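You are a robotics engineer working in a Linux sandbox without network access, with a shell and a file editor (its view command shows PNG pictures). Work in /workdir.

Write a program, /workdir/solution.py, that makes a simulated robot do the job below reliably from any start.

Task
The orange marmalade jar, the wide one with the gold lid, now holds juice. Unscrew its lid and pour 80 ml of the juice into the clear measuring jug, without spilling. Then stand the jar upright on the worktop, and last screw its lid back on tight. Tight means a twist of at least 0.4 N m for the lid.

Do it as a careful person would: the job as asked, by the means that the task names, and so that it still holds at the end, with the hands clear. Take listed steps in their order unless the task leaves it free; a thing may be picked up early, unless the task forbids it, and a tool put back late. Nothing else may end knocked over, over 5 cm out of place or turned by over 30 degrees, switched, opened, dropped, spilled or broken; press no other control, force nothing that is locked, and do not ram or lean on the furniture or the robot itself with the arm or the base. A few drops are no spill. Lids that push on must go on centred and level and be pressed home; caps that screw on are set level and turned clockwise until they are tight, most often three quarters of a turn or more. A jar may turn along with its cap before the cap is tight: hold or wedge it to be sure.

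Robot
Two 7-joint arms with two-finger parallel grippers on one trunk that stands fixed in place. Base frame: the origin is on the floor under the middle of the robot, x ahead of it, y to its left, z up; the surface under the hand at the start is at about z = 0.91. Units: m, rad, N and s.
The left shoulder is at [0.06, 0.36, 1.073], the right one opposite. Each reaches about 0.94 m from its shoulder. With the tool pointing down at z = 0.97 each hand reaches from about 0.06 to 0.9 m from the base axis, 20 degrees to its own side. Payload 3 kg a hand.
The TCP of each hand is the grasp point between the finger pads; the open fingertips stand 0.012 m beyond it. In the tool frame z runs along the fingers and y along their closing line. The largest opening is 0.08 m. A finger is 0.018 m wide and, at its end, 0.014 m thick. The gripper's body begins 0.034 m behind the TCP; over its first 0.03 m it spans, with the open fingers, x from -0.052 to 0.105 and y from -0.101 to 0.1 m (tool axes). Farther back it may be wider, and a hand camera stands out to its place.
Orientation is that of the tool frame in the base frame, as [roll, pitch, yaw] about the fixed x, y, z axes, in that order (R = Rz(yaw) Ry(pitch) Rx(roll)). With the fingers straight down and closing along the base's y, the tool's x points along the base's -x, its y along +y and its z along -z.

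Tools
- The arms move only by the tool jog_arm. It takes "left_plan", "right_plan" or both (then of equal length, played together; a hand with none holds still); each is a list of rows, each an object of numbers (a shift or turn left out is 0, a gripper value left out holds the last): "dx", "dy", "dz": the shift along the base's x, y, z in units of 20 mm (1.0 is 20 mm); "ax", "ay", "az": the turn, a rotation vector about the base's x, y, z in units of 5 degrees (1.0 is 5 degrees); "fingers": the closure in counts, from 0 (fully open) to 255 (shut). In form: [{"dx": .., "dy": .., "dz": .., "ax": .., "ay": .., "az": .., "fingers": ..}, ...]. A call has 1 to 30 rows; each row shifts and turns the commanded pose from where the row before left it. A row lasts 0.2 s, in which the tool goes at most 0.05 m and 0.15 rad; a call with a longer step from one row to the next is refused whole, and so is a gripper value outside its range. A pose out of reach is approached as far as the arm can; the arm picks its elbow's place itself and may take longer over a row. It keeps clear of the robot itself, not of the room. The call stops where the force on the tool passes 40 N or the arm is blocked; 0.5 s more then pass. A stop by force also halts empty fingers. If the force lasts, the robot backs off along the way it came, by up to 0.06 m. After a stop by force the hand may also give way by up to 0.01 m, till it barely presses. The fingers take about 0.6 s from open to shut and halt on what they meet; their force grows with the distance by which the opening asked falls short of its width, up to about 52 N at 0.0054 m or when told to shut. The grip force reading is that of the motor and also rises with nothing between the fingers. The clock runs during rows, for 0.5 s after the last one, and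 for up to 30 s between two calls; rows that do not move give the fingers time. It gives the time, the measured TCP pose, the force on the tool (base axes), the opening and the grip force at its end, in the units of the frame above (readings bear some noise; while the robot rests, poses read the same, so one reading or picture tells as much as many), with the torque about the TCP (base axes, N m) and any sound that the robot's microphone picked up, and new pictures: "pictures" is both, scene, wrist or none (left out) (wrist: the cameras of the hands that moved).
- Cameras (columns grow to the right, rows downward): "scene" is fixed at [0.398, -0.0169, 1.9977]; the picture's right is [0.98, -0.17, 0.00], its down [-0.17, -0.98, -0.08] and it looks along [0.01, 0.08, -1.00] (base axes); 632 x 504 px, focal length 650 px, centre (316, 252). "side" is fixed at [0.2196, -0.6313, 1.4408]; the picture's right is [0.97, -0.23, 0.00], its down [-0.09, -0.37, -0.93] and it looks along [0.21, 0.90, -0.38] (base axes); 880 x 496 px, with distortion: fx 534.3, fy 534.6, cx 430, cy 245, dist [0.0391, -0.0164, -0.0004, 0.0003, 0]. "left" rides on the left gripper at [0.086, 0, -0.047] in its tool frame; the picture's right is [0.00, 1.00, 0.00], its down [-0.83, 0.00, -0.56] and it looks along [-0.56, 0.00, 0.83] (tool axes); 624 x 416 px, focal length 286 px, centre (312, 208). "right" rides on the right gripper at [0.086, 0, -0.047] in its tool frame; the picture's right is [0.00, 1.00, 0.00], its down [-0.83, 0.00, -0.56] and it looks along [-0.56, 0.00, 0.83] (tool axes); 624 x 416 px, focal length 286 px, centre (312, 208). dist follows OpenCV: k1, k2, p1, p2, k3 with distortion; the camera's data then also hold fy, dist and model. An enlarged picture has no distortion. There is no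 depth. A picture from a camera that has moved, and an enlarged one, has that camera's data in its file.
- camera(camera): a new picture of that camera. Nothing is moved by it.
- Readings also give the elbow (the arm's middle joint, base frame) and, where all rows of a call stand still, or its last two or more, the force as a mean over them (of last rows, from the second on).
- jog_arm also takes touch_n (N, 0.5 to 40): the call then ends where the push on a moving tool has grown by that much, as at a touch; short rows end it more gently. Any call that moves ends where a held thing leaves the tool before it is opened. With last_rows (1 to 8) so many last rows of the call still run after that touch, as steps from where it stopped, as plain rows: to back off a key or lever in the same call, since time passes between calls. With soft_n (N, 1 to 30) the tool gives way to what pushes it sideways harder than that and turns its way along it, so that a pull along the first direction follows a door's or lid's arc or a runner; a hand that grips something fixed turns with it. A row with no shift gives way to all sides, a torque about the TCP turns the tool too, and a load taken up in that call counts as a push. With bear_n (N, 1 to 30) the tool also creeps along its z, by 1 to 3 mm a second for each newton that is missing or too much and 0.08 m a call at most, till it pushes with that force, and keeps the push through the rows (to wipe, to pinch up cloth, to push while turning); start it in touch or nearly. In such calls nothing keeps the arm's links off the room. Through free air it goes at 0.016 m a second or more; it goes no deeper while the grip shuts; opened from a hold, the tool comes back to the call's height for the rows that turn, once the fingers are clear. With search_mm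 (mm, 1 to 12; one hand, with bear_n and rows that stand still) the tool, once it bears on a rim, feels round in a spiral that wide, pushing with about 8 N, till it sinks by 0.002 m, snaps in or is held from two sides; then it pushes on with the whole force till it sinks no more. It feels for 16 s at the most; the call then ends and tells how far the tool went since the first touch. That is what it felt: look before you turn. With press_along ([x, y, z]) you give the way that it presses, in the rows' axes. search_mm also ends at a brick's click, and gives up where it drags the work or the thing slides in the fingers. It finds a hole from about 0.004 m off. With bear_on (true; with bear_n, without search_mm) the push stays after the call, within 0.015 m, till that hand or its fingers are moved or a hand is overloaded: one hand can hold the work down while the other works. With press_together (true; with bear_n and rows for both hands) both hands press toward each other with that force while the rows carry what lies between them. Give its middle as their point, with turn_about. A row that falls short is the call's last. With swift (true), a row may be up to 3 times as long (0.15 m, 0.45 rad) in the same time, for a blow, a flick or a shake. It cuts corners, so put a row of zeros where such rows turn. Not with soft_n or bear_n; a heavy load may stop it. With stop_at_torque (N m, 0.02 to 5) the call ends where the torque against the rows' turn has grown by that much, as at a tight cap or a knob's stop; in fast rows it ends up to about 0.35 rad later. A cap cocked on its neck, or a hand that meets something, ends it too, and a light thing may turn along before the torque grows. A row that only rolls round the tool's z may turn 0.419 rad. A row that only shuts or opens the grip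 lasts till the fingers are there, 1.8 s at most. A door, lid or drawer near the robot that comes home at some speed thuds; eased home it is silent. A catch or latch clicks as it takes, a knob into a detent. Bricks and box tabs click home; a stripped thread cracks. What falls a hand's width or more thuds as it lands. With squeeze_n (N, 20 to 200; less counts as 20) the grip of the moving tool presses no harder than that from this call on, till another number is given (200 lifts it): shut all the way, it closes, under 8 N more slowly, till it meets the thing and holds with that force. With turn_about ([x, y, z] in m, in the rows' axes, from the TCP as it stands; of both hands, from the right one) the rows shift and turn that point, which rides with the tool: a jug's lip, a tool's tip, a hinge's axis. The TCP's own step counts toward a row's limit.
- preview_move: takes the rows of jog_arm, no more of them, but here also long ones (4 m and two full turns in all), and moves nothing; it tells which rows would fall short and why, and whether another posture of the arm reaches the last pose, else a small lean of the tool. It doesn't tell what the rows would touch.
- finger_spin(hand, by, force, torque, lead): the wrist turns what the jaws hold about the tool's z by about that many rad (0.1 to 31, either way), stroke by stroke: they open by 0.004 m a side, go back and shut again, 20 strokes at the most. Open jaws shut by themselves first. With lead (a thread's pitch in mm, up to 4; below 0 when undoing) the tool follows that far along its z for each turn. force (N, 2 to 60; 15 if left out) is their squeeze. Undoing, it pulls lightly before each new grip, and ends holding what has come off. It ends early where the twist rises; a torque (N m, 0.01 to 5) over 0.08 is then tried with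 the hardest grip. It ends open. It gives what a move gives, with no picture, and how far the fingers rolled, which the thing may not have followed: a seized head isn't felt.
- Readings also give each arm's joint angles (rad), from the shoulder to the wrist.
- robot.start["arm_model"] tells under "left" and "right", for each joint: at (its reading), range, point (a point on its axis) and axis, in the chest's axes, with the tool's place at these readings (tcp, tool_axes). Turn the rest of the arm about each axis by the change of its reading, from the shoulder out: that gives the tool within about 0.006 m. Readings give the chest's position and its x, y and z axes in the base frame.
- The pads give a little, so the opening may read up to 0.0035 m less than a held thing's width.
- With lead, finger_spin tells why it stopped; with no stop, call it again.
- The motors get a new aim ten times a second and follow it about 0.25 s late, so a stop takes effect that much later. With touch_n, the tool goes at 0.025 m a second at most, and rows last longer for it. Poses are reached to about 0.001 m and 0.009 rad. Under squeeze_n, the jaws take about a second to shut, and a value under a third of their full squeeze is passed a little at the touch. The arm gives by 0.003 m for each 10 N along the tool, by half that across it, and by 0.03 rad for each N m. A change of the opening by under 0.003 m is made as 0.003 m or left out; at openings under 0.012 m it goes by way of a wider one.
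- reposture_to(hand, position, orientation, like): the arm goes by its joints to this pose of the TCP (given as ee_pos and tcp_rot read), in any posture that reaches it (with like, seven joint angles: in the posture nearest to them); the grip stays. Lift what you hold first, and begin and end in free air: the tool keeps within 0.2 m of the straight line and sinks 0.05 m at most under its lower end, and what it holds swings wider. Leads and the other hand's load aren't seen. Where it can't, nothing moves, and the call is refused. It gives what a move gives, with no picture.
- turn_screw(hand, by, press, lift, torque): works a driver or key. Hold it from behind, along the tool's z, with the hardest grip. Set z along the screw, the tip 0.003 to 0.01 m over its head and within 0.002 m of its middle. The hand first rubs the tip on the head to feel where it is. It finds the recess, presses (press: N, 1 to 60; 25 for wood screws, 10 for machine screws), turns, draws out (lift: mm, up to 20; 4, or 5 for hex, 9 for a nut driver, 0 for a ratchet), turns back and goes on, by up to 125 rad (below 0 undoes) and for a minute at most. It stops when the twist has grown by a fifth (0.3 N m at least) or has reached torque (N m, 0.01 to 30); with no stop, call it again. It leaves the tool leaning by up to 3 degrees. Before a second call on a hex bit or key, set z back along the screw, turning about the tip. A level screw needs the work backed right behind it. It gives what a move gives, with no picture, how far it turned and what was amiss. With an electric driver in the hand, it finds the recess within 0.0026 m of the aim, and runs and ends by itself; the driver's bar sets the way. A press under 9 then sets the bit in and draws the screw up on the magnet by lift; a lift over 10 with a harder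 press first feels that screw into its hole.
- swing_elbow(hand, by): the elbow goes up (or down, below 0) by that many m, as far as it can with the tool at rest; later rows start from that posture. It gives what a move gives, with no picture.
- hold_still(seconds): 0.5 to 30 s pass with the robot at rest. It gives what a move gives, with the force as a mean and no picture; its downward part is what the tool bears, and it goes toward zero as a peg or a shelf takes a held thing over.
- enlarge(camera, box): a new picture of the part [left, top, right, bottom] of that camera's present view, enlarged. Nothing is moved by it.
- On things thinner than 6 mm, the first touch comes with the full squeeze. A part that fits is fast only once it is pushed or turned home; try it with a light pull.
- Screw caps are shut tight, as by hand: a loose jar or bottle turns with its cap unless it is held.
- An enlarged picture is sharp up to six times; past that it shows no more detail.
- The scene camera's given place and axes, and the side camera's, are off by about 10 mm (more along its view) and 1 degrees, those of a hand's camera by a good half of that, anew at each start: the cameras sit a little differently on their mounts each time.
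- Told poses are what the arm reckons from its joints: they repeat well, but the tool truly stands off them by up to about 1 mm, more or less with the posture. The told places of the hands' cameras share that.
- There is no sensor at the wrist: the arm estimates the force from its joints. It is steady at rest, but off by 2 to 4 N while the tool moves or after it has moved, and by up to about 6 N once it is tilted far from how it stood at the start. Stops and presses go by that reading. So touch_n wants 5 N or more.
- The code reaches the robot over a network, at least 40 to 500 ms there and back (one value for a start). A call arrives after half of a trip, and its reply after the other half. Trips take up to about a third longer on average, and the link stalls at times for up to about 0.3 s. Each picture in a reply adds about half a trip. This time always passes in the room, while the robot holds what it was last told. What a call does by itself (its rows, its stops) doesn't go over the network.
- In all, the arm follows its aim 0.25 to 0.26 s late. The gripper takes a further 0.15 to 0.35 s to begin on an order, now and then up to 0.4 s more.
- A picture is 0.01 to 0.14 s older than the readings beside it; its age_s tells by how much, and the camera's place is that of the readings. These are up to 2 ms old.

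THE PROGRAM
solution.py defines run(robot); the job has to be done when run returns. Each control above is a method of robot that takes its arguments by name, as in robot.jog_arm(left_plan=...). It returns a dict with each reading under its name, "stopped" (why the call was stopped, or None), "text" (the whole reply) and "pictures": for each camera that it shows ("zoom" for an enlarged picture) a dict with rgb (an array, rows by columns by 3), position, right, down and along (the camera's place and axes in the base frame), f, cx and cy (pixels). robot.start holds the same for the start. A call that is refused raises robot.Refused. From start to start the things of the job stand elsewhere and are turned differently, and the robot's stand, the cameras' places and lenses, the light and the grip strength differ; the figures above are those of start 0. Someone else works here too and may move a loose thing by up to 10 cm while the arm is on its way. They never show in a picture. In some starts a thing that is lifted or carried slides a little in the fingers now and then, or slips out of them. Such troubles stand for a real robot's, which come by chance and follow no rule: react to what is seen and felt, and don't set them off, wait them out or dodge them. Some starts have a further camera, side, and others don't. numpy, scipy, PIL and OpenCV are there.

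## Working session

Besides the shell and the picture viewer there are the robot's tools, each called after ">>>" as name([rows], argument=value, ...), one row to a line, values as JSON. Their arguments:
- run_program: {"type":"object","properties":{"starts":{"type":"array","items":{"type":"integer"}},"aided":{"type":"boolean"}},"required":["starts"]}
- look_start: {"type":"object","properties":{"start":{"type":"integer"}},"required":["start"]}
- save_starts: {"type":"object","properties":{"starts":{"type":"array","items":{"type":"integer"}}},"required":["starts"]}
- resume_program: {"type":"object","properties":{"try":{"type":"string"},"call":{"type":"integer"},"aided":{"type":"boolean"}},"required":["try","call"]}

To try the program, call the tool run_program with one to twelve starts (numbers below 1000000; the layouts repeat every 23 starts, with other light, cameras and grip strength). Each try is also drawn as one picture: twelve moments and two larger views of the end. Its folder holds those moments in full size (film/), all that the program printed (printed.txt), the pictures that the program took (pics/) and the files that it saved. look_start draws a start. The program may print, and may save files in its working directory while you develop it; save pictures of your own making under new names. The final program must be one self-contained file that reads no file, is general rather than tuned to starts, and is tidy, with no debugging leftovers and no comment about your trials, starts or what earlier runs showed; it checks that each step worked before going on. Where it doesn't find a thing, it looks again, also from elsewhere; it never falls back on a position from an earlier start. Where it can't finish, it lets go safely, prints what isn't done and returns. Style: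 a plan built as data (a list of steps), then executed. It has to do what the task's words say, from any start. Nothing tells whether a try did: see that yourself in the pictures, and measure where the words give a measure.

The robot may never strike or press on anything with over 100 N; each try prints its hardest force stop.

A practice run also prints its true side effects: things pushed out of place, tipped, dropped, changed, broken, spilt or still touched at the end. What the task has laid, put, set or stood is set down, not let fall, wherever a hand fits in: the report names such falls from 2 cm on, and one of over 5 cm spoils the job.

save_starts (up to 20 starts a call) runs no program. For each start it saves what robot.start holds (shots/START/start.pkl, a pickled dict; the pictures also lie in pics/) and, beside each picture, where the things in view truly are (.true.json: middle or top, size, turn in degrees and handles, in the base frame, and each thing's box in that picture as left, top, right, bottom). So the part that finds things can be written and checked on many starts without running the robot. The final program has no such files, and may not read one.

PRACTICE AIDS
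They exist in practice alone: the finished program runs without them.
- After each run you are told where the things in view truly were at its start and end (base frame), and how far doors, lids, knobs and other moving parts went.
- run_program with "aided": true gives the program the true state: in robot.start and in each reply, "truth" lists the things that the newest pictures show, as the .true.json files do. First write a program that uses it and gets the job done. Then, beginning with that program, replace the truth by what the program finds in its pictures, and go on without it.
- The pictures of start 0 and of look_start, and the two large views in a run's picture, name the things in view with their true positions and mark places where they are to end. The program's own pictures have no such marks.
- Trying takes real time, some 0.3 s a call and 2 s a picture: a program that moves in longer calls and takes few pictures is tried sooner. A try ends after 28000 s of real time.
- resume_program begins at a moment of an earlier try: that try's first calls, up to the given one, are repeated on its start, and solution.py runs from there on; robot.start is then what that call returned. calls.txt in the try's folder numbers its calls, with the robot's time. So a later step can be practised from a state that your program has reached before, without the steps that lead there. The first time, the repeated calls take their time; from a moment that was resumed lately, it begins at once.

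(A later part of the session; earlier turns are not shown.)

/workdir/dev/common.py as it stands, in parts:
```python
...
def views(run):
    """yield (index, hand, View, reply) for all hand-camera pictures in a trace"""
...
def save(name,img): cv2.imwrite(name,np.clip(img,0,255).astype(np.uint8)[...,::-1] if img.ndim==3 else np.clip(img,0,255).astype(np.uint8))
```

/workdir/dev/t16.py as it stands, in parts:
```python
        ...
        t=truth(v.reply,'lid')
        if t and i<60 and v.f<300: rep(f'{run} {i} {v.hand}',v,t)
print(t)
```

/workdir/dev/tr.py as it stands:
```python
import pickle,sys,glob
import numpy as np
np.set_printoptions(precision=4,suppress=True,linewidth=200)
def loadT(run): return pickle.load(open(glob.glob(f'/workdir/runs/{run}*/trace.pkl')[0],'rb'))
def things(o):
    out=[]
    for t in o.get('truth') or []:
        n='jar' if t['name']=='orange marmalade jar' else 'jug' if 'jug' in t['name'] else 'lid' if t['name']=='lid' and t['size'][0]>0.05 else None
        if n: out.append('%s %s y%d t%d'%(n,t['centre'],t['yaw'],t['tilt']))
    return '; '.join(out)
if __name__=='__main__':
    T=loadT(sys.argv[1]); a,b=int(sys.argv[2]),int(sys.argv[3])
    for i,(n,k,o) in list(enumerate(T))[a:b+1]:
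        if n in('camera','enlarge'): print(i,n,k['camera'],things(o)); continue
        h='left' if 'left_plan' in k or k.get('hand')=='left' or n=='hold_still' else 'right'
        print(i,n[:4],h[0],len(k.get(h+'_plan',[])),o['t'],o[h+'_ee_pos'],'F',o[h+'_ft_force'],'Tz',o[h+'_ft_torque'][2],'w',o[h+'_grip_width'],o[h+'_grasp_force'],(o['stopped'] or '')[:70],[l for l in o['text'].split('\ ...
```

>>> run_program(starts=[3,4,6,8,10,12,15,16,17,20], aided=true)

```text
start 3: the program ran to its end; ended at 360 s after 153 calls; force stops 0; side effects: none; picture: runs/027_start3/film.png
truly, at the start (base frame, m): orange marmalade jar middle [0.469, -0.037, 0.961], turned 37.0 degrees; measuring jug middle [0.354, 0.324, 0.982], turned -29.0 degrees; main worktop top [0.69, 0.186, 0.91], turned 90.0 degrees; lid middle [0.469, -0.037, 1.009], turned 36.0 degrees; lid middle [0.565, -0.189, 1.004], turned 110.0 degrees; blender plug middle [0.58, 0.247, 0.978], turned 0.0 degrees; spice jar middle [0.565, -0.189, 0.96], turned 110.0 degrees
truly, at the end (base frame, m): orange marmalade jar middle [0.469, -0.038, 0.961], turned 36.0 degrees; measuring jug middle [0.354, 0.324, 0.982], turned -29.0 degrees; main worktop top [0.69, 0.186, 0.91], turned 90.0 degrees; lid middle [0.469, -0.038, 1.01], turned 130.0 degrees; lid middle [0.565, -0.189, 1.004], turned 110.0 degrees; spice jar middle [0.565, -0.189, 0.96], turned 110.0 degrees; blender rotor middle [0.643, -0.046, 0.942], turned to 0.0 degrees (shut 0.0, open 360.0); blender plug middle [0.58, 0.247, 0.978], turned 0.0 degrees; salt shaker middle [0.65, -0.259, 0.954], turned 90.0 degrees; front right burner knob middle [0.567, -0.515, 0.926], turned to 230.0 degrees (shut 0.0, open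 245.0)
truly, parts that move: front right burner knob turns from 0 (shut) to 245 (open) degrees: 230 at the start, 230 to 230 on the way, 230 at the end; blender rotor turns from 0 (shut) to 360 (open) degrees: 0 at the start, 0 to 0 on the way, 0 at the end; dial turns from 0 (shut) to 355 (open) degrees: 0 at the start, 0 to 0 on the way, 0 at the end
[92] Could not pour 80 ml into the jug: the juice is not to be seen.
[153] Done: 80 ml poured, and the jar is shut.

start 4: the program ran to its end; ended at 341 s after 158 calls; force stops 0; side effects: none; picture: runs/027_start4/film.png
truly, at the start (base frame, m): orange marmalade jar middle [0.564, -0.121, 0.961], turned 23.0 degrees; measuring jug middle [0.43, 0.148, 0.982], turned -40.0 degrees; main worktop top [0.69, 0.236, 0.91], turned 90.0 degrees; lid middle [0.564, -0.121, 1.009], turned 23.0 degrees; blender plug middle [0.58, 0.297, 0.978], turned 0.0 degrees; lid middle [0.677, -0.23, 1.004], turned 110.0 degrees; spice jar middle [0.677, -0.23, 0.96], turned 110.0 degrees; blender rotor middle [0.643, 0.004, 0.942], turned to 0.0 degrees (shut 0.0, open 360.0)
truly, at the end (base frame, m): orange marmalade jar middle [0.48, -0.185, 0.961], turned 22.0 degrees; measuring jug middle [0.43, 0.148, 0.982], turned -40.0 degrees; main worktop top [0.69, 0.236, 0.91], turned 90.0 degrees; lid middle [0.48, -0.185, 1.01], turned 115.0 degrees; lid middle [0.677, -0.23, 1.004], turned 110.0 degrees; spice jar middle [0.677, -0.23, 0.96], turned 110.0 degrees; blender rotor middle [0.643, 0.004, 0.942], turned to 0.0 degrees (shut 0.0, open 360.0); front right burner knob middle [0.567, -0.465, 0.926], turned to 230.0 degrees (shut 0.0, open 245.0); salt shaker middle [0.762, -0.3, 0.954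], turned 90.0 degrees; back right burner knob middle [0.567, -0.565, 0.926], turned to 0.0 degrees (shut 0.0, open 245.0)
truly, parts that move: blender rotor turns from 0 (shut) to 360 (open) degrees: 0 at the start, 0 to 0 on the way, 0 at the end; front right burner knob turns from 0 (shut) to 245 (open) degrees: 230 at the start, 230 to 230 on the way, 230 at the end; blender button slides from 0 (shut) to 3 (open) mm: -0 at the start, -0 to -0 on the way, -0 at the end; back right burner knob turns from 0 (shut) to 245 (open) degrees: 0 at the start, 0 to 0 on the way, 0 at the end
[158] Done: 78 ml poured, and the jar is shut.

start 6: the program ran to its end; ended at 259 s after 117 calls; force stops 0; side effects: none; picture: runs/027_start6/film.png
truly, at the start (base frame, m): orange marmalade jar middle [0.419, 0.163, 0.961], turned 139.0 degrees; measuring jug middle [0.343, 0.385, 0.982], turned -78.0 degrees; main worktop top [0.69, 0.236, 0.91], turned 90.0 degrees; lid middle [0.419, 0.163, 1.009], turned 139.0 degrees; lid middle [0.565, -0.105, 1.004], turned 110.0 degrees; blender plug middle [0.58, 0.297, 0.978], turned 0.0 degrees
truly, at the end (base frame, m): orange marmalade jar middle [0.42, 0.022, 0.961], turned 135.0 degrees; measuring jug middle [0.343, 0.385, 0.982], turned -77.0 degrees; main worktop top [0.69, 0.236, 0.91], turned 90.0 degrees; lid middle [0.421, -0.13, 0.917], turned 81.0 degrees; lid middle [0.565, -0.105, 1.004], turned 110.0 degrees; spice jar middle [0.565, -0.105, 0.96], turned 110.0 degrees; blender rotor middle [0.643, 0.004, 0.942], turned to 0.0 degrees (shut 0.0, open 360.0); blender plug middle [0.58, 0.297, 0.978], turned 0.0 degrees; salt shaker middle [0.65, -0.175, 0.954], turned 90.0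 degrees; front right burner knob middle [0.567, -0.465, 0.926], turned to 230.0 degrees (shut 0.0, open 245.0); back right burner knob middle [0.567, -0.565, 0.926], turned to 0.0 degrees (shut 0.0, open 245.0)
truly, parts that move: blender rotor turns from 0 (shut) to 360 (open) degrees: 0 at the start, 0 to 0 on the way, 0 at the end; front right burner knob turns from 0 (shut) to 245 (open) degrees: 230 at the start, 230 to 230 on the way, 230 at the end; dial turns from 0 (shut) to 355 (open) degrees: 0 at the start, 0 to 0 on the way, 0 at the end; back right burner knob turns from 0 (shut) to 245 (open) degrees: 0 at the start, 0 to 0 on the way, 0 at the end
[64] Could not unscrew the lid: the right hand did not get to [ 0.394 -0.139  0.952] (stopped in row 5 (right hand): the held thing left the tool; the commanded pose is n
[112] Could not stand the jar upright: the rim is not to be seen where it was.
[112] Giving up: the open jar has left the hand. Not done: stand the jar upright; screw the lid on tight; take the hands away

start 8: the program ran to its end; ended at 388 s after 202 calls; force stops 0; side effects: none; picture: runs/027_start8/film.png
truly, at the start (base frame, m): orange marmalade jar middle [0.55, -0.035, 0.961], turned 154.0 degrees; measuring jug middle [0.315, 0.3, 0.982], turned -39.0 degrees; main worktop top [0.69, 0.136, 0.91], turned 90.0 degrees; lid middle [0.55, -0.035, 1.009], turned 154.0 degrees; lid middle [0.565, -0.284, 1.004], turned 110.0 degrees; spice jar middle [0.565, -0.284, 0.96], turned 110.0 degrees; blender rotor middle [0.643, -0.096, 0.942], turned to 0.0 degrees (shut 0.0, open 360.0); blender plug middle [0.58, 0.197, 0.978], turned 0.0 degrees; salt shaker middle [0.65, -0.354, 0.954], turned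 90.0 degrees
truly, at the end (base frame, m): orange marmalade jar middle [0.484, -0.031, 0.961], turned 155.0 degrees; measuring jug middle [0.315, 0.3, 0.982], turned -39.0 degrees; main worktop top [0.69, 0.136, 0.91], turned 90.0 degrees; lid middle [0.452, -0.2, 0.917], turned -56.0 degrees; blender rotor middle [0.643, -0.096, 0.942], turned to 0.0 degrees (shut 0.0, open 360.0); blender plug middle [0.58, 0.197, 0.978], turned 0.0 degrees; lid middle [0.565, -0.284, 1.004], turned 110.0 degrees; spice jar middle [0.565, -0.284, 0.96], turned 110.0 degrees; front right burner knob middle [0.567, -0.565, 0.926], turned to 230.0 degrees (shut 0.0, open 245.0); salt shaker middle [0.65, -0.354, 0.954], turned 90.0 degrees
truly, parts that move: blender rotor turns from 0 (shut) to 360 (open) degrees: 0 at the start, 0 to 0 on the way, 0 at the end; blender button slides from 0 (shut) to 3 (open) mm: -0 at the start, -0 to -0 on the way, -0 at the end; front right burner knob turns from 0 (shut) to 245 (open) degrees: 230 at the start, 230 to 230 on the way, 230 at the end; dial turns from 0 (shut) to 355 (open) degrees: 0 at the start, 0 to 0 on the way, 0 at the end
[101] Could not pour 80 ml into the jug: the juice is not to be seen.
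[118] Could not pour 80 ml into the jug: the juice is not to be seen.
[135] Could not pour 80 ml into the jug: the juice is not to be seen.
[152] Could not pour 80 ml into the jug: the juice is not to be seen.
[169] Could not pour 80 ml into the jug: the juice is not to be seen.
[186] Could not pour 80 ml into the jug: the juice is not to be seen.
[186] Giving up: the juice is not to be seen. Not done: pour 80 ml into the jug; stand the jar upright; screw the lid on tight; take the hands away

start 10: the program ran to its end; ended at 468 s after 199 calls; force stops 0; side effects: none; picture: runs/027_start10/film.png
truly, at the start (base frame, m): orange marmalade jar middle [0.419, -0.161, 0.961], turned -67.0 degrees; measuring jug middle [0.402, 0.183, 0.982], turned 54.0 degrees; main worktop top [0.69, 0.186, 0.91], turned 90.0 degrees; lid middle [0.674, -0.28, 1.004], turned 110.0 degrees; lid middle [0.419, -0.161, 1.009], turned -67.0 degrees; blender plug middle [0.58, 0.247, 0.978], turned 0.0 degrees; spice jar middle [0.674, -0.28, 0.96], turned 110.0 degrees; blender rotor middle [0.643, -0.046, 0.942], turned to 0.0 degrees (shut 0.0, open 360.0); salt shaker middle [0.759, -0.35, 0.954], turned 90.0 degrees
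truly, at the end (base frame, m): orange marmalade jar middle [0.368, -0.214, 0.961], turned -65.0 degrees; measuring jug middle [0.402, 0.183, 0.982], turned 54.0 degrees; main worktop top [0.69, 0.186, 0.91], turned 90.0 degrees; lid middle [0.368, -0.214, 1.01], turned 24.0 degrees; lid middle [0.674, -0.28, 1.004], turned 110.0 degrees; blender rotor middle [0.643, -0.046, 0.942], turned to 0.0 degrees (shut 0.0, open 360.0); spice jar middle [0.674, -0.28, 0.96], turned 110.0 degrees; front right burner knob middle [0.567, -0.515, 0.926], turned to 230.0 degrees (shut 0.0, open 245.0); back right burner knob middle [0.567, -0.615, 0.926], turned to 0.0 degrees (shut 0.0, open 245.0)
truly, parts that move: blender rotor turns from 0 (shut) to 360 (open) degrees: 0 at the start, 0 to 0 on the way, 0 at the end; front right burner knob turns from 0 (shut) to 245 (open) degrees: 230 at the start, 230 to 230 on the way, 230 at the end; back right burner knob turns from 0 (shut) to 245 (open) degrees: 0 at the start, 0 to 0 on the way, 0 at the end
[106] Could not pour 80 ml into the jug: the juice is not to be seen.
[199] Done: 78 ml poured, and the jar is shut.

start 12: the program ran to its end; ended at 317 s after 151 calls; force stops 0; side effects: none; picture: runs/027_start12/film.png
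truly, at the start (base frame, m): orange marmalade jar middle [0.427, -0.165, 0.961], turned 28.0 degrees; measuring jug middle [0.365, 0.248, 0.982], turned 28.0 degrees; main worktop top [0.74, 0.136, 0.91], turned 90.0 degrees; lid middle [0.615, -0.384, 1.004], turned 110.0 degrees; lid middle [0.427, -0.165, 1.009], turned 28.0 degrees; blender plug middle [0.63, 0.197, 0.978], turned 0.0 degrees; spice jar middle [0.615, -0.384, 0.96], turned 110.0 degrees
truly, at the end (base frame, m): orange marmalade jar middle [0.39, -0.121, 0.961], turned 27.0 degrees; measuring jug middle [0.365, 0.248, 0.982], turned 28.0 degrees; main worktop top [0.74, 0.136, 0.91], turned 90.0 degrees; lid middle [0.39, -0.121, 1.01], turned 123.0 degrees; lid middle [0.615, -0.384, 1.004], turned 110.0 degrees; blender rotor middle [0.693, -0.096, 0.942], turned to 0.0 degrees (shut 0.0, open 360.0); spice jar middle [0.615, -0.384, 0.96], turned 110.0 degrees
truly, parts that move: blender rotor turns from 0 (shut) to 360 (open) degrees: 0 at the start, 0 to 0 on the way, 0 at the end
[151] Done: 81 ml poured, and the jar is shut.

start 15: the program ran to its end; ended at 394 s after 192 calls; force stops 0; side effects: none; picture: runs/027_start15/film.png
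truly, at the start (base frame, m): orange marmalade jar middle [0.484, 0.02, 0.961], turned -49.0 degrees; measuring jug middle [0.331, 0.339, 0.982], turned 60.0 degrees; main worktop top [0.69, 0.186, 0.91], turned 90.0 degrees; blender plug middle [0.58, 0.247, 0.978], turned 0.0 degrees; lid middle [0.484, 0.02, 1.009], turned -49.0 degrees; lid middle [0.481, -0.28, 1.004], turned 110.0 degrees; dial middle [0.57, 0.63, 0.958], turned to 0.0 degrees (shut 0.0, open 355.0)
truly, at the end (base frame, m): orange marmalade jar middle [0.485, 0.022, 0.961], turned -41.0 degrees; measuring jug middle [0.331, 0.339, 0.982], turned 60.0 degrees; main worktop top [0.69, 0.186, 0.91], turned 90.0 degrees; lid middle [0.485, 0.022, 1.01], turned 45.0 degrees; blender rotor middle [0.643, -0.046, 0.942], turned to 0.0 degrees (shut 0.0, open 360.0); blender plug middle [0.58, 0.247, 0.978], turned 0.0 degrees; lid middle [0.481, -0.28, 1.004], turned 110.0 degrees; spice jar middle [0.481, -0.28, 0.96], turned 110.0 degrees; salt shaker middle [0.566, -0.35, 0.954], turned 90.0 degrees; front right burner knob middle [0.567, -0.515, 0.926], turned to 230.0 degrees (shut 0.0, open 245.0); back right burner knob middle [0.567, -0.615, 0.926], turned to 0.0 degrees (shut 0.0, open 245.0)
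truly, parts that move: dial turns from 0 (shut) to 355 (open) degrees: 0 at the start, 0 to 0 on the way, 0 at the end; front right burner knob turns from 0 (shut) to 245 (open) degrees: 230 at the start, 230 to 230 on the way, 230 at the end; back right burner knob turns from 0 (shut) to 245 (open) degrees: 0 at the start, 0 to 0 on the way, 0 at the end; blender rotor turns from 0 (shut) to 360 (open) degrees: 0 at the start, 0 to 0 on the way, 0 at the end; blender button slides from 0 (shut) to 3 (open) mm: -0 at the start, -0 to -0 on the way, -0 at the end
[91] Could not pour 80 ml into the jug: the juice is not to be seen.
[107] Could not pour 80 ml into the jug: the jug is not to be seen.
[123] Could not pour 80 ml into the jug: the jug is not to be seen.
[192] Done: 78 ml poured, and the jar is shut.

start 16: the program ran to its end; ended at 307 s after 152 calls; force stops 0; side effects: none; picture: runs/027_start16/film.png
truly, at the start (base frame, m): orange marmalade jar middle [0.384, -0.036, 0.961], turned 2.0 degrees; measuring jug middle [0.49, 0.178, 0.982], turned -180.0 degrees; main worktop top [0.74, 0.186, 0.91], turned 90.0 degrees; blender plug middle [0.63, 0.247, 0.978], turned 0.0 degrees; lid middle [0.615, -0.218, 1.004], turned 110.0 degrees; lid middle [0.384, -0.036, 1.009], turned 2.0 degrees; spice jar middle [0.615, -0.218, 0.96], turned 110.0 degrees
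truly, at the end (base frame, m): orange marmalade jar middle [0.387, -0.038, 0.961], turned 7.0 degrees; measuring jug middle [0.49, 0.178, 0.982], turned -180.0 degrees; main worktop top [0.74, 0.186, 0.91], turned 90.0 degrees; lid middle [0.506, -0.088, 0.917], turned -52.0 degrees; lid middle [0.615, -0.218, 1.004], turned 110.0 degrees; spice jar middle [0.615, -0.218, 0.96], turned 110.0 degrees; blender rotor middle [0.693, -0.046, 0.942], turned to 0.0 degrees (shut 0.0, open 360.0); blender plug middle [0.63, 0.247, 0.978], turned 0.0 degrees; front right burner knob middle [0.617, -0.515, 0.926], turned to 230.0 degrees (shut 0.0, open 245.0)
truly, parts that move: front right burner knob turns from 0 (shut) to 245 (open) degrees: 230 at the start, 230 to 230 on the way, 230 at the end; blender rotor turns from 0 (shut) to 360 (open) degrees: 0 at the start, 0 to 0 on the way, 0 at the end; blender button slides from 0 (shut) to 3 (open) mm: -0 at the start, -0 to -0 on the way, -0 at the end
[91] Could not pour 80 ml into the jug: the juice is not to be seen.
[108] Could not pour 80 ml into the jug: the jug is not under the jar.
[114] Could not pour 80 ml into the jug: the jug is not under the jar.
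[120] Could not pour 80 ml into the jug: the jug is not under the jar.
[126] Could not pour 80 ml into the jug: the jug is not under the jar.
[136] Could not pour 80 ml into the jug: the jug is not under the jar.
[136] Giving up: the jug is not under the jar. Not done: pour 80 ml into the jug; stand the jar upright; screw the lid on tight; take the hands away

start 17: the program ran to its end; ended at 324 s after 156 calls; force stops 0; side effects: none; picture: runs/027_start17/film.png
truly, at the start (base frame, m): orange marmalade jar middle [0.494, 0.095, 0.961], turned -141.0 degrees; measuring jug middle [0.351, 0.343, 0.982], turned -67.0 degrees; main worktop top [0.69, 0.186, 0.91], turned 90.0 degrees; lid middle [0.494, 0.095, 1.009], turned -142.0 degrees; lid middle [0.565, -0.161, 1.004], turned 110.0 degrees; spice jar middle [0.565, -0.161, 0.96], turned 110.0 degrees; blender rotor middle [0.643, -0.046, 0.942], turned to 0.0 degrees (shut 0.0, open 360.0); blender plug middle [0.58, 0.247, 0.978], turned 0.0 degrees
truly, at the end (base frame, m): orange marmalade jar middle [0.451, 0.06, 0.961], turned -142.0 degrees; measuring jug middle [0.351, 0.343, 0.982], turned -67.0 degrees; main worktop top [0.69, 0.186, 0.91], turned 90.0 degrees; lid middle [0.451, 0.06, 1.009], turned -41.0 degrees; blender plug middle [0.58, 0.247, 0.978], turned 0.0 degrees; lid middle [0.565, -0.161, 1.004], turned 110.0 degrees; spice jar middle [0.565, -0.161, 0.96], turned 110.0 degrees; blender rotor middle [0.643, -0.046, 0.942], turned to 0.0 degrees (shut 0.0, open 360.0); front right burner knob middle [0.567, -0.515, 0.926], turned to 230.0 degrees (shut 0.0, open 245.0); salt shaker middle [0.65, -0.231, 0.954], turned 90.0 degrees
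truly, parts that move: blender rotor turns from 0 (shut) to 360 (open) degrees: 0 at the start, 0 to 0 on the way, 0 at the end; blender button slides from 0 (shut) to 3 (open) mm: -0 at the start, -0 to -0 on the way, -0 at the end; dial turns from 0 (shut) to 355 (open) degrees: 0 at the start, 0 to 0 on the way, 0 at the end; front right burner knob turns from 0 (shut) to 245 (open) degrees: 230 at the start, 230 to 230 on the way, 230 at the end
[156] Done: 82 ml poured, and the jar is shut.

start 20: the program ran to its end; ended at 165 s after 81 calls; force stops 0; side effects: none; picture: runs/027_start20/film.png
truly, at the start (base frame, m): orange marmalade jar middle [0.28, 0.031, 0.961], turned -65.0 degrees; measuring jug middle [0.403, 0.379, 0.982], turned 15.0 degrees; main worktop top [0.69, 0.186, 0.91], turned 90.0 degrees; lid middle [0.28, 0.031, 1.009], turned -65.0 degrees; lid middle [0.565, -0.243, 1.004], turned 110.0 degrees
truly, at the end (base frame, m): orange marmalade jar middle [0.299, 0.027, 0.961], turned -74.0 degrees; measuring jug middle [0.403, 0.379, 0.982], turned 15.0 degrees; main worktop top [0.69, 0.186, 0.91], turned 90.0 degrees; lid middle [0.393, -0.079, 0.917], turned -145.0 degrees; lid middle [0.565, -0.243, 1.004], turned 110.0 degrees; front right burner knob middle [0.567, -0.515, 0.926], turned to 230.0 degrees (shut 0.0, open 245.0); blender plug middle [0.58, 0.247, 0.978], turned 0.0 degrees; back right burner knob middle [0.567, -0.615, 0.926], turned to 0.0 degrees (shut 0.0, open 245.0)
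truly, parts that move: blender rotor turns from 0 (shut) to 360 (open) degrees: 0 at the start, 0 to 0 on the way, 0 at the end; front right burner knob turns from 0 (shut) to 245 (open) degrees: 230 at the start, 230 to 230 on the way, 230 at the end; back right burner knob turns from 0 (shut) to 245 (open) degrees: 0 at the start, 0 to 0 on the way, 0 at the end
[76] Could not pour 80 ml into the jug: the left hand did not get to [0.297 0.029 1.136] (stopped in row 6 (left hand): the held thing left the tool; the commanded pose i
[76] Giving up: the open jar has left the hand. Not done: pour 80 ml into the jug; stand the jar upright; screw the lid on tight; take the hands away
```

```bash
cd /workdir; for s in 3 4 6 8 10 12 15 16 17 20; do echo "--- $s"; grep -E "gauge|POURED|Could|jug \[" runs/027_start$s/log.txt | cut -c1-110 | head -24; done
```

```text
--- 3
[66] gauge 140.8 0.05611 0.9111
[68] jug [0.34  0.332] 0.5826
[70] jug [0.338 0.334] 0.4605
[78] gauge 87.17 0.06996 0.9556
[78] POURED 53.62 full 140.8 tilt 77.11 extra 1.784
[80] jug [0.342 0.332] 0.5712
[88] gauge None 0.07678 0.6444
[90] gauge None 0.07678 0.6889
[92] gauge None 0.07671 0.6667
[92] Could not pour 80 ml into the jug: the juice is not to be seen.
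[95] jug [0.342 0.336] 0.438
[97] jug [0.34  0.334] 0.5179
[105] gauge 61.29 0.07689 0.7111
[105] POURED 79.51 full 140.8 tilt 76.82 extra -3.232
--- 4
[79] gauge 126.8 0.05978 1
[81] jug [0.42 0.16] 0.7213
[83] jug [0.42  0.158] 0.6677
[91] gauge 78.72 0.07228 1
[91] POURED 48.09 full 126.8 tilt 79.57 extra 2.748
[93] jug [0.42  0.158] 0.6793
[101] gauge 54.26 0.07873 0.9111
[101] POURED 72.55 full 126.8 tilt 84.27 extra 2.837
[103] jug [0.42 0.16] 0.6431
[111] gauge 49.12 0.08028 0.7778
[111] POURED 77.69 full 126.8 tilt 85.3 extra 2.828
--- 6
[64] Could not unscrew the lid: the right hand did not get to [ 0.394 -0.139  0.952] (stopped in row 5 (right 
[82] gauge 130.5 0.05874 0.9333
[84] jug [0.34  0.404] 0.602
[86] jug [0.338 0.4  ] 0.4805
[94] gauge 69.25 0.07481 0.9556
[94] POURED 61.21 full 130.5 tilt 79.51 extra 0.9623
[96] jug [0.342 0.402] 0.5705
[104] gauge 51.74 0.07942 0.9556
[104] POURED 78.72 full 130.5 tilt 83.24 extra 1.302
[112] Could not stand the jar upright: the rim is not to be seen where it was.
--- 8
[75] gauge 143.3 0.05542 0.8889
[77] jug [0.302 0.312] 0.666
[79] jug [0.302 0.312] 0.4551
[87] gauge 91 0.06901 0.8
[87] POURED 52.29 full 143.3 tilt 76.71 extra 2.048
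[89] jug [0.302 0.312] 0.5913
[97] gauge None 0.07517 0.6444
[99] gauge None 0.07512 0.6222
[101] gauge None 0.07511 0.6444
[101] Could not pour 80 ml into the jug: the juice is not to be seen.
[104] jug [0.304 0.316] 0.542
[106] jug [0.306 0.312] 0.5218
[114] gauge None 0.07511 0.6444
[116] gauge None 0.07509 0.6889
[118] gauge None 0.07513 0.6222
[118] Could not pour 80 ml into the jug: the juice is not to be seen.
[121] jug [0.304 0.316] 0.4779
[123] jug [0.302 0.312] 0.5189
[131] gauge None 0.07514 0.6444
[133] gauge None 0.07519 0.6
[135] gauge None 0.07513 0.6
[135] Could not pour 80 ml into the jug: the juice is not to be seen.
[138] jug [0.304 0.316] 0.4891
[140] jug [0.304 0.312] 0.5315
--- 10
[80] gauge 113.1 0.06343 0.9556
[82] jug [0.392 0.17 ] 0.5064
[84] jug [0.39 0.17] 0.638
[92] gauge 56.12 0.07844 0.7111
[92] POURED 57 full 113.1 tilt 82.2 extra 1.14
[94] jug [0.394 0.168] 0.5777
[102] gauge None 0.08238 0.5556
[104] gauge None 0.08238 0.5556
[106] gauge None 0.08239 0.5556
[106] Could not pour 80 ml into the jug: the juice is not to be seen.
[109] jug [0.394 0.172] 0.4981
[111] jug [0.392 0.172] 0.5677
[119] gauge 41.43 0.08378 0.8889
[119] POURED 71.69 full 113.1 tilt 82.61 extra -1.48
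[121] jug [0.392 0.172] 0.4597
[129] gauge 39.97 0.08228 0.8667
[129] POURED 73.16 full 113.1 tilt 84.84 extra 0.4345
[131] jug [0.392 0.172] 0.4781
[139] gauge 39.97 0.08247 0.9111
[139] POURED 73.15 full 113.1 tilt 86.09 extra 1.685
[141] jug [0.392 0.172] 0.4655
[149] gauge 34.78 0.08392 0.8889
[149] POURED 78.34 full 113.1 tilt 84.96 extra -0.6075
--- 12
[79] gauge 118.3 0.06203 1
[81] jug [0.352 0.242] 0.6796
[83] jug [0.35 0.24] 0.6704
[91] gauge 60.6 0.07721 0.9556
[91] POURED 57.7 full 118.3 tilt 81.12 extra 0.9296
[93] jug [0.348 0.244] 0.5898
[101] gauge 37.5 0.0831 1
[101] POURED 80.8 full 118.3 tilt 85.41 extra 0.4647
--- 15
[65] gauge 117.4 0.06215 1
[67] jug [0.324 0.326] 0.5281
[69] jug [0.326 0.326] 0.497
[77] gauge 65.23 0.07561 0.7778
[77] POURED 52.2 full 117.4 tilt 80.6 extra 1.296
[79] jug [0.324 0.326] 0.6097
[87] gauge None 0.08174 0.6222
[89] gauge None 0.08169 0.6444
[91] gauge None 0.0817 0.6222
[91] Could not pour 80 ml into the jug: the juice is not to be seen.
[94] jug [0.326 0.328] 0.3859
[98] jug [0.32  0.326] 0.3705
[102] jug [0.32  0.324] 0.383
[106] jug [0.328 0.328] 0.3789
[107] Could not pour 80 ml into the jug: the jug is not to be seen.
[110] jug [0.324 0.33 ] 0.3841
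[114] jug [0.326 0.33 ] 0.3999
[118] jug [0.326 0.328] 0.3756
[122] jug [0.326 0.328] 0.3976
[123] Could not pour 80 ml into the jug: the jug is not to be seen.
[126] jug [0.322 0.326] 0.3658
[130] jug [0.328 0.328] 0.4134
[132] jug [0.326 0.328] 0.5746
[140] gauge 39.45 0.08243 0.8
--- 16
[65] gauge 126.3 0.05933 0.9111
[67] jug [0.506 0.18 ] 0.4248
[69] jug [0.504 0.18 ] 0.3437
[77] gauge 91.02 0.06922 0.7556
[77] POURED 35.25 full 126.3 tilt 79.9 extra 5.24
[79] jug [0.506 0.182] 0.4573
[87] gauge None 0.07773 0.6667
[89] gauge None 0.07778 0.6444
[91] gauge None 0.07771 0.6222
[91] Could not pour 80 ml into the jug: the juice is not to be seen.
[94] jug [0.582 0.184] 0.4118
[98] jug [0.612 0.184] 0.4471
[102] jug [0.626 0.188] 0.4575
[106] jug [0.636 0.184] 0.4518
[108] jug [0.65  0.218] 0.2978
[108] Could not pour 80 ml into the jug: the jug is not under the jar.
[112] jug [0.636 0.184] 0.4471
[114] jug [0.65  0.218] 0.2845
[114] Could not pour 80 ml into the jug: the jug is not under the jar.
[118] jug [0.636 0.184] 0.4557
[120] jug [0.65  0.218] 0.2876
[120] Could not pour 80 ml into the jug: the jug is not under the jar.
[124] jug [0.642 0.188] 0.4359
[126] jug [0.654 0.224] 0.2575
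--- 17
[80] gauge 146.2 0.05472 0.9778
[82] jug [0.342 0.358] 0.5606
[84] jug [0.342 0.358] 0.4221
[92] gauge 90.18 0.06922 1
[92] POURED 56 full 146.2 tilt 76.59 extra 1.791
[94] jug [0.344 0.358] 0.5506
[102] gauge 64.07 0.07625 1
[102] POURED 82.12 full 146.2 tilt 80.49 extra 0.9637
--- 20
[76] Could not pour 80 ml into the jug: the left hand did not get to [0.297 0.029 1.136] (stopped in row 6 (le
```

```bash
cd /workdir; cat dev/common.py; cat dev/mont.py; ls runs/027_start16/pics | head -50 | tr '\n' ' '; grep -E "seat" runs/027_start16/log.txt | head -20;  grep -E "seat" runs/027_start4/log.txt | head -20
```

```text
import sys,glob
src=''.join(open(f).read() for f in sorted(glob.glob('/workdir/src/[a-e]_*.py')))
exec(compile(src,'src','exec'))
from tr import loadT
np.set_printoptions(precision=4,suppress=True,linewidth=200)
def views(run):
    """yield (index, hand, View, reply) for all hand-camera pictures in a trace"""
    T=loadT(run); rd=dict(T[0][2]); 
    mount={h:measure_mount(rd['pictures'][h],rd[h+'_grip_width'])[0] for h in('left','right')}
    out={}
    for i,(n,k,o) in enumerate(T):
        rd.update(o)
        if n in('camera','enlarge') and k['camera'] in mount:
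            h=k['camera']; p=o['pictures'][h if n=='camera' else 'zoom']
            v=View(p,np.array(rd[h+'_ee_pos']),Rotation.from_euler('xyz',rd[h+'_tcp_rot']).as_matrix(),mount[h]); v.hand=h; v.reply=o; v.rd=dict(rd)
            out[i]=v
    return out
def truth(o,name):
    for t in o.get('truth') or []:
        if name=='jar' and t['name']=='orange marmalade jar' or name=='jug' and 'jug' in t['name'] or name=='lid' and t['name']=='lid' and t['size'][0]>0.05: return t
def save(name,img): cv2.imwrite(name,np.clip(img,0,255).astype(np.uint8)[...,::-1] if img.ndim==3 else np.clip(img,0,255).astype(np.uint8))
import sys
from PIL import Image, ImageDraw
def mont(files,out,cols=3,w=600):
    ims=[]
    for f in files:
        im=Image.open(f).convert('RGB'); im=im.resize((w,int(w*im.height/im.width)),Image.LANCZOS)
        ImageDraw.Draw(im).text((4,4),'/'.join(f.split('/')[-3:]),fill=(255,0,0)); ims.append(im)
    h=max(i.height for i in ims); rows=(len(ims)+cols-1)//cols
    M=Image.new('RGB',(w*cols,h*rows))
    for i,im in enumerate(ims): M.paste(im,((i%cols)*w,(i//cols)*h))
    M.save(out)
if __name__=='__main__':
    mont(sys.argv[3:],'/tmp/m.png',int(sys.argv[1]),int(sys.argv[2]))
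000_left.json 000_left.png 000_right.json 000_right.png 000_scene.json 000_scene.png 000_side.json 000_side.png 004_left.json 004_left.png 005_right.json 005_right.png 008_left.json 008_left.png 009_right.json 009_right.png 015_left.json 015_left.png 017_left.json 017_left.png 020_left.json 020_left.png 026_right.json 026_right.png 029_right.json 029_right.png 031_right.json 031_right.png 036_left.json 036_left.png 072_left.json 072_left.png 074_left.json 074_left.png 078_left.json 078_left.png 084_left.json 084_left.png 086_left.json 086_left.png 089_left.json 089_left.png 094_left.json 094_left.png 099_left.json 099_left.png 102_left.json 102_left.png 107_left.json 107_left.png [55] seat [ 0.0098 -0.0006  0.0458  0.    ] -0.01897 [-0.0006  0.      0.005 ] [-0.0008  0.0018  0.0061]
[57] seat [ 10.7284  -0.722   45.6112 -10.5616]
[60] seat [  5.1029  -0.6164  45.7505 -10.2733]
[65] seat [ 5.7453 -0.5486 45.6266  1.505 ]
[67] seat [ 6.0375 -0.5643 45.6214  9.2319]
[69] seat [ 6.16   -0.7008 45.4023 12.7067]
[77] seat [ 6.1516 -0.6361 45.5521  7.748 ]
[79] seat [ 6.0792 -0.6535 45.4986 12.8966]
[87] seat [ 6.1523 -0.64   45.541   6.8357]
[89] seat [ 6.1854 -0.6483 45.4789  4.5976]
[91] seat [ 6.1446 -0.6434 45.5557  7.0534]
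[94] seat [ 6.023  -0.5705 45.6316 10.914 ]
[98] seat [ 6.2502 -0.689  45.4298  6.3933]
[102] seat [ 5.9129 -0.5417 45.5024  0.4107]
[106] seat [ 5.8343 -0.5587 45.5308  0.0045]
[108] seat [ 5.898  -0.5212 45.4783 -1.7471]
[112] seat [ 5.889  -0.5678 45.481  -0.9104]
[114] seat [ 5.9651 -0.5077 45.4315 -0.2847]
[118] seat [ 5.8575 -0.5709 45.4667 -1.3568]
[120] seat [ 5.8861 -0.5129 45.4777  0.1771]
[70] seat [ 0.0101 -0.0002  0.0459  0.    ] 0.002657 [-0.0006  0.0001  0.0056] [-0.0015 -0.0003  0.0065]
[72] seat [10.1061 -0.1492 45.9632  1.3707]
[75] seat [ 4.9466 -0.2979 45.8553  1.9743]
[79] seat [ 4.8732 -0.3143 45.9028  5.1071]
[81] seat [ 4.9197 -0.3309 45.8264  3.1771]
[83] seat [ 4.9725 -0.3942 45.7219  3.6196]
[91] seat [ 4.9052 -0.3528 45.8891  2.5204]
[93] seat [ 4.8287 -0.3281 45.8585  4.5138]
[101] seat [ 4.8522 -0.3459 45.9415  3.012 ]
[103] seat [ 4.8489 -0.2938 45.8602  0.8544]
[111] seat [ 4.8686 -0.3432 45.9019  2.1352]
[114] seat [ 4.6451 -0.3817 46.0972  5.9917]
[119] seat [ 4.7972 -0.2053 45.8581 -0.1516]
[122] seat [10.1642 -0.2733 45.3217  7.5898]
[123] seat [10.1784 -0.2662 45.3034  7.0269]
```

```bash
cd /workdir/dev; cat > t21.py <<'E'
from common import *
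import sys
ims=[]
for run,idx in [('027_start16',(65,77,87,67,79,94)),('027_start8',(75,87,97)),('027_start15',(77,87,94))]:
    V=views(run)
    for i in idx:
        im=V[i].rgb.astype(np.uint8).copy(); cv2.putText(im,f'{run} {i}',(5,20),0,0.6,(255,0,0),2); ims.append(im)
save('/tmp/m.png',np.vstack([np.hstack(ims[k:k+3]) for k in range(0,12,3)]))
E
python3 t21.py
```

```text
(no output)
```

View /tmp/m.png

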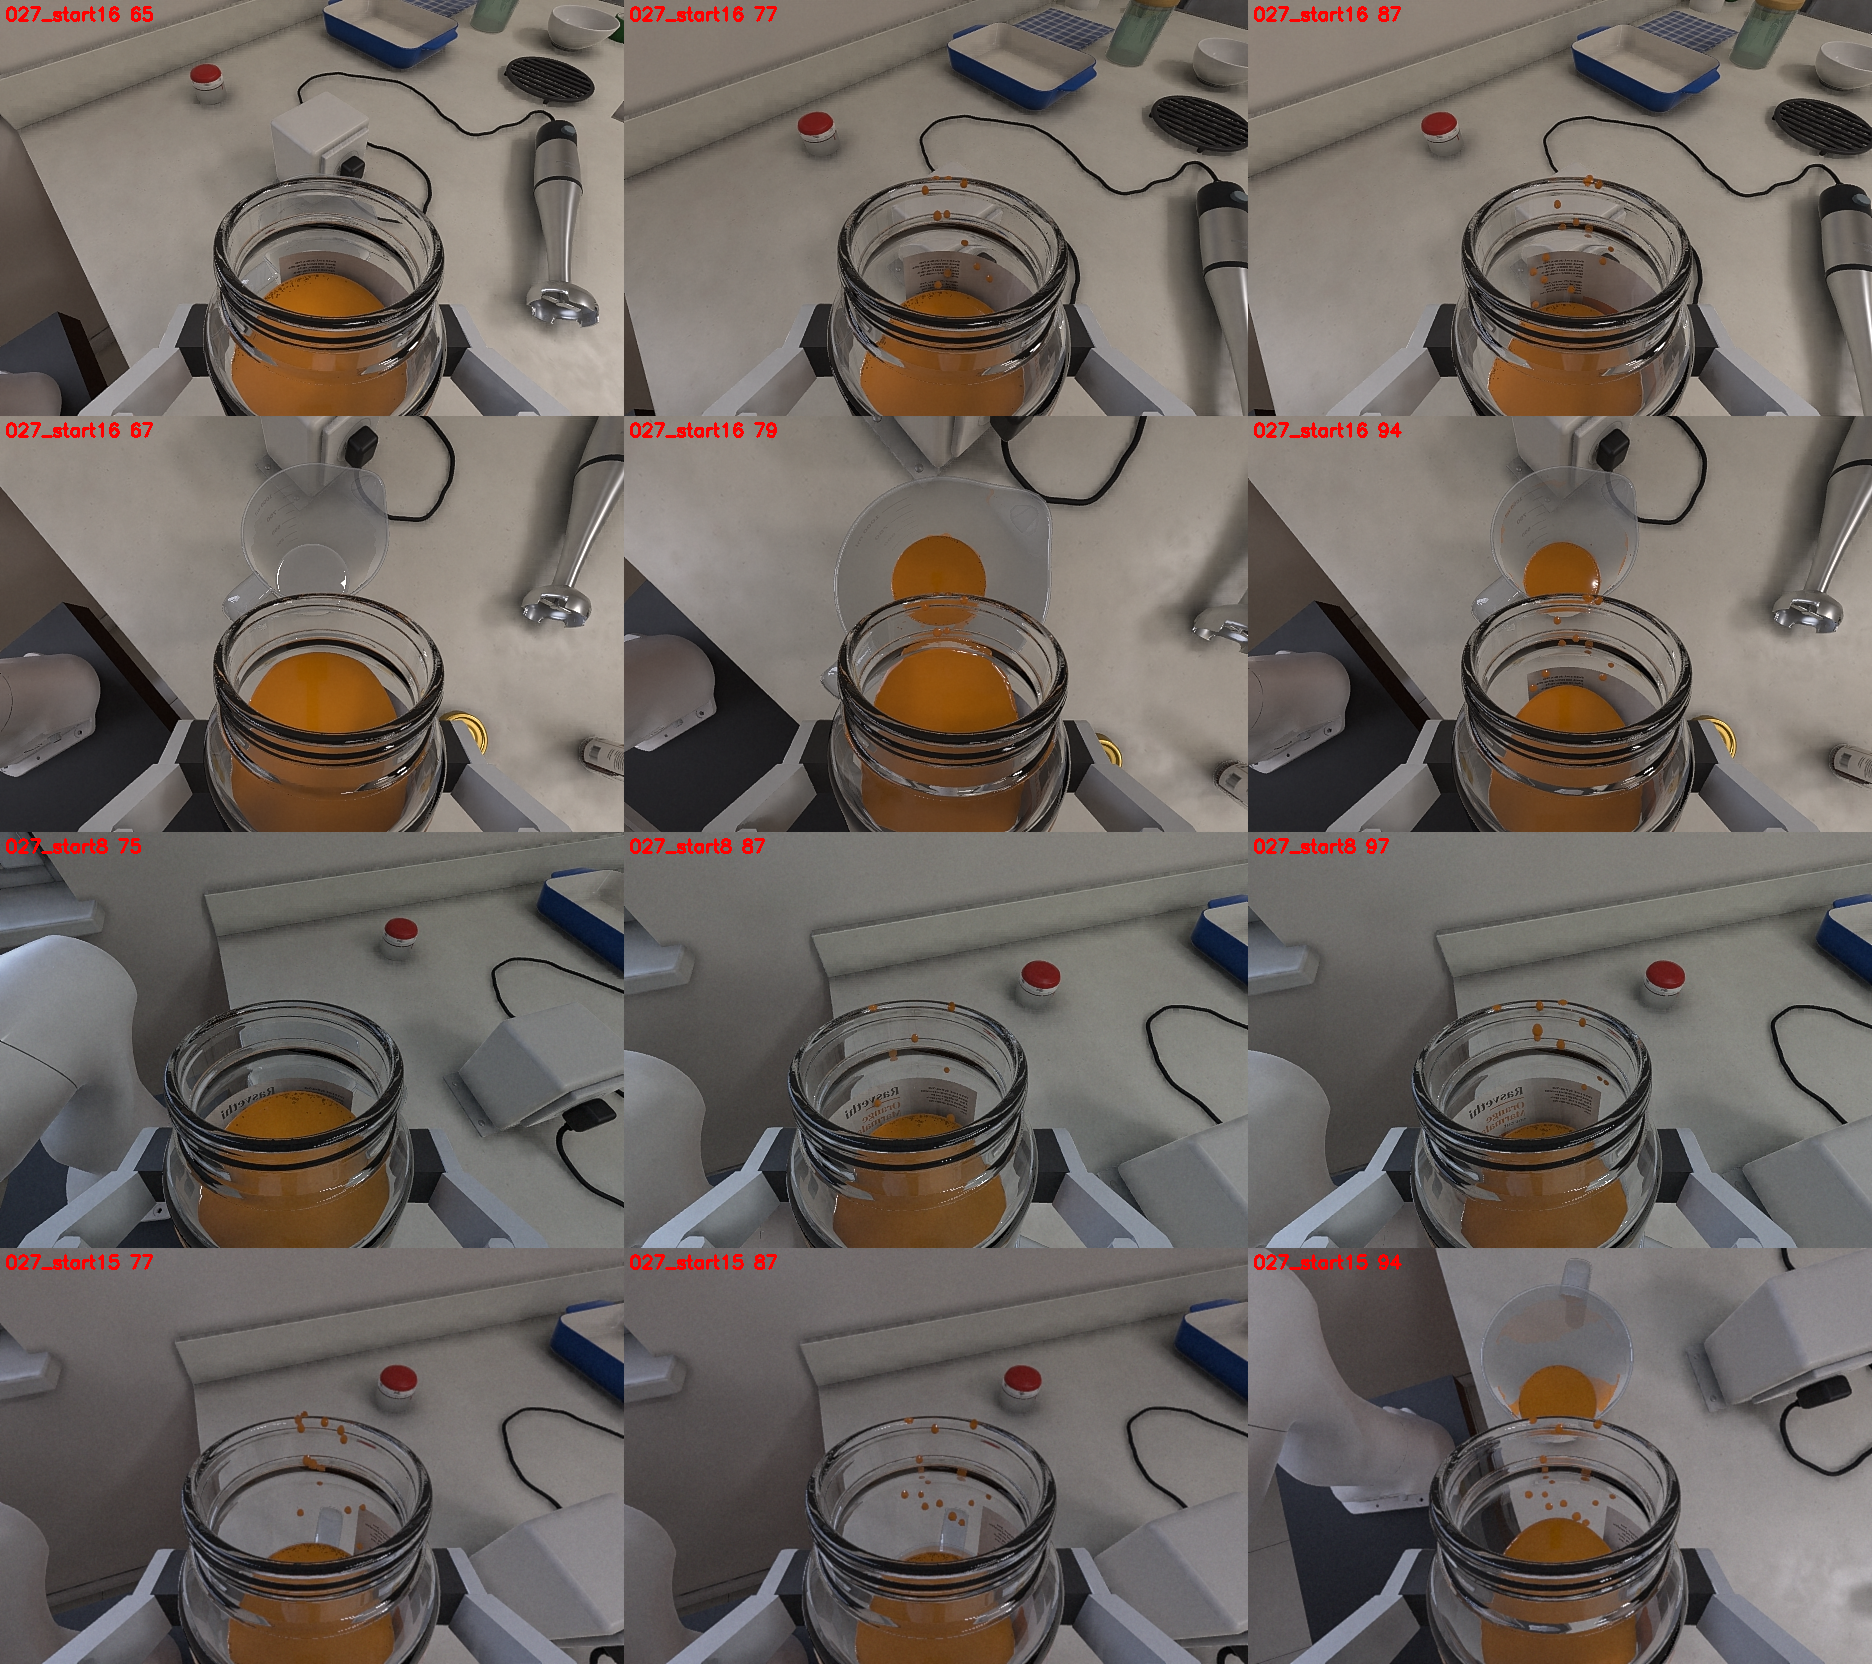

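```bash
cd /workdir; python3 dev/tr.py 027_start20 68 78; grep -E "seat" runs/027_start20/log.txt; echo; python3 dev/tr.py 027_start6 60 68;  python3 dev/tr.py 027_start6 104 113;  grep -E "seat" runs/027_start6/log.txt
```

```text
68 jog_ r 19 142.9 [0.3936, -0.0795, 1.1594] F [0.7, -1.4, -0.8] Tz 0.01 w 0.0799 0.1  
69 jog_ r 17 147.0 [0.3797, -0.4799, 1.3001] F [1.7, -0.4, -0.8] Tz 0.06 w 0.0799 0.1  
70 camera left jar [0.299, 0.029, 0.961] y-66 t0; jug [0.403, 0.379, 0.982] y15 t0; lid [0.393, -0.079, 0.917] y-145 t0
71 jog_ l 1 150.0 [0.2935, 0.0289, 0.9666] F [2.7, 2.0, -2.6] Tz -0.54 w 0.0799 0.0  
72 camera left jar [0.299, 0.029, 0.961] y-66 t0; jug [0.403, 0.379, 0.982] y15 t0; lid [0.393, -0.079, 0.917] y-145 t0
73 jog_ l 2 151.5 [0.2968, 0.0283, 0.9666] F [-0.4, 3.3, -2.3] Tz -0.67 w 0.0799 0.1  
74 jog_ l 1 153.3 [0.2968, 0.0287, 0.9666] F [0.7, 3.6, -1.4] Tz -0.52 w 0.0705 48.5  
75 camera left jar [0.299, 0.029, 0.962] y-66 t0; jug [0.403, 0.379, 0.982] y15 t0; lid [0.393, -0.079, 0.917] y-145 t0
76 jog_ l 14 156.6 [0.2961, 0.0278, 1.0257] F [-0.3, 2.1, -2.1] Tz -0.58 w 0.0016 0.0 stopped in row 6 (left hand): the held thing left the tool; the comman 
77 jog_ r 1 157.5 [0.3798, -0.4797, 1.3] F [1.6, -0.4, -0.1] Tz -0.05 w 0.0799 0.1  
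78 jog_ r 2 158.6 [0.3798, -0.4797, 1.3] F [1.6, -0.5, -0.2] Tz -0.06 w 0.0799 0.0  
[70] seat [ 0.0085 -0.0005  0.0451  0.    ] 0.002456 [ 0.     -0.      0.0052] [-0.0023  0.      0.0068]
[72] seat [ 8.5072 -0.5171 45.1159  3.9496]
[75] seat [ 5.9622 -0.442  45.0346 22.0909]

60 jog_ r 3 123.8 [0.4217, 0.0312, 1.0263] F [2.0, -1.4, -2.0] Tz -0.12 w 0.0603 39.9  
61 jog_ r 2 125.2 [0.4218, 0.0313, 1.0437] F [0.4, -2.5, -1.7] Tz -0.11 w 0.0603 39.9  
62 jog_ r 3 126.5 [0.4214, 0.0314, 1.0697] F [0.8, -2.0, -0.5] Tz -0.07 w 0.0603 39.9  
63 jog_ r 28 133.6 [0.3944, -0.1389, 1.0701] F [0.3, -0.8, -2.4] Tz -0.08 w 0.0603 40.6  
64 jog_ r 10 135.2 [0.3947, -0.1389, 1.0171] F [0.5, -0.8, -1.1] Tz 0.03 w 0.0504 0.0 stopped in row 5 (right hand): the held thing left the tool; the comma ['heard: thud']
65 jog_ r 1 136.9 [0.3948, -0.1391, 1.0172] F [1.2, -0.4, -0.2] Tz 0.09 w 0.0801 0.0  
66 jog_ r 12 140.1 [0.3944, -0.1395, 1.1594] F [-0.3, -0.9, -0.7] Tz -0.17 w 0.0801 0.1  
67 jog_ r 15 143.8 [0.3795, -0.4793, 1.2999] F [0.1, -1.2, -0.7] Tz -0.14 w 0.0801 0.0  
68 jog_ r 14 147.3 [0.3945, -0.1383, 1.2398] F [0.2, -3.2, -0.7] Tz -0.09 w 0.0801 0.1  
104 camera left jar [0.341, 0.405, 1.17] y-139 t20; jug [0.343, 0.385, 0.982] y-77 t0
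105 jog_ l 30 235.3 [0.3936, 0.1358, 1.169] F [-1.8, -0.7, -1.1] Tz -0.01 w 0.0691 40.0  
106 jog_ l 17 239.4 [0.4167, 0.0271, 1.1663] F [-2.5, 0.6, -2.0] Tz -0.03 w 0.0691 40.0  
107 camera left jar [0.421, 0.027, 1.16] y136 t0; jug [0.343, 0.385, 0.982] y-77 t0; lid [0.421, -0.13, 0.917] y81 t0
108 jog_ l 2 241.0 [0.4162, 0.0264, 1.1657] F [-1.2, 0.8, -1.7] Tz -0.05 w 0.0691 40.3  
109 jog_ l 14 244.5 [0.4166, 0.0269, 0.9931] F [-2.8, -0.3, -2.1] Tz 0.08 w 0.0691 40.2  
110 jog_ l 20 248.1 [0.4167, 0.0266, 0.9679] F [-2.2, -0.5, 1.6] Tz 0.11 w 0.0691 40.3 stopped in row 14 (left hand): the force on the tool changed by as muc 
111 jog_ l 1 249.2 [0.4167, 0.0266, 0.968] F [-2.6, -0.6, 1.9] Tz 0.12 w 0.0801 0.0  
112 camera left jar [0.42, 0.021, 0.961] y136 t0; jug [0.343, 0.385, 0.982] y-77 t0; lid [0.421, -0.13, 0.917] y81 t0
113 jog_ r 1 251.8 [0.3799, -0.4801, 1.3001] F [1.3, -1.2, -0.7] Tz -0.03 w 0.0801 0.1  
[72] seat [0.0098 0.0003 0.0455 0.    ] 0.008531 [-0.0001 -0.      0.0053] [-0.0018  0.0001  0.0064]
[74] seat [  7.7956  -3.9052  44.5765 -13.9094]
[77] seat [ 4.2197  0.1566 45.4578 11.8231]
[82] seat [ 6.3939  0.0577 44.0382 10.7639]
[84] seat [ 6.3203  0.1159 44.1681 11.8958]
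[86] seat [ 6.3613  0.0956 44.1248  9.4495]
[94] seat [ 6.3761  0.0288 44.0767 10.2879]
[96] seat [ 6.4941  0.046  43.9438  4.3724]
[104] seat [ 6.3738  0.0152 44.0666  9.3568]
[107] seat [ 6.0871  0.1128 44.4005 17.4346]
```

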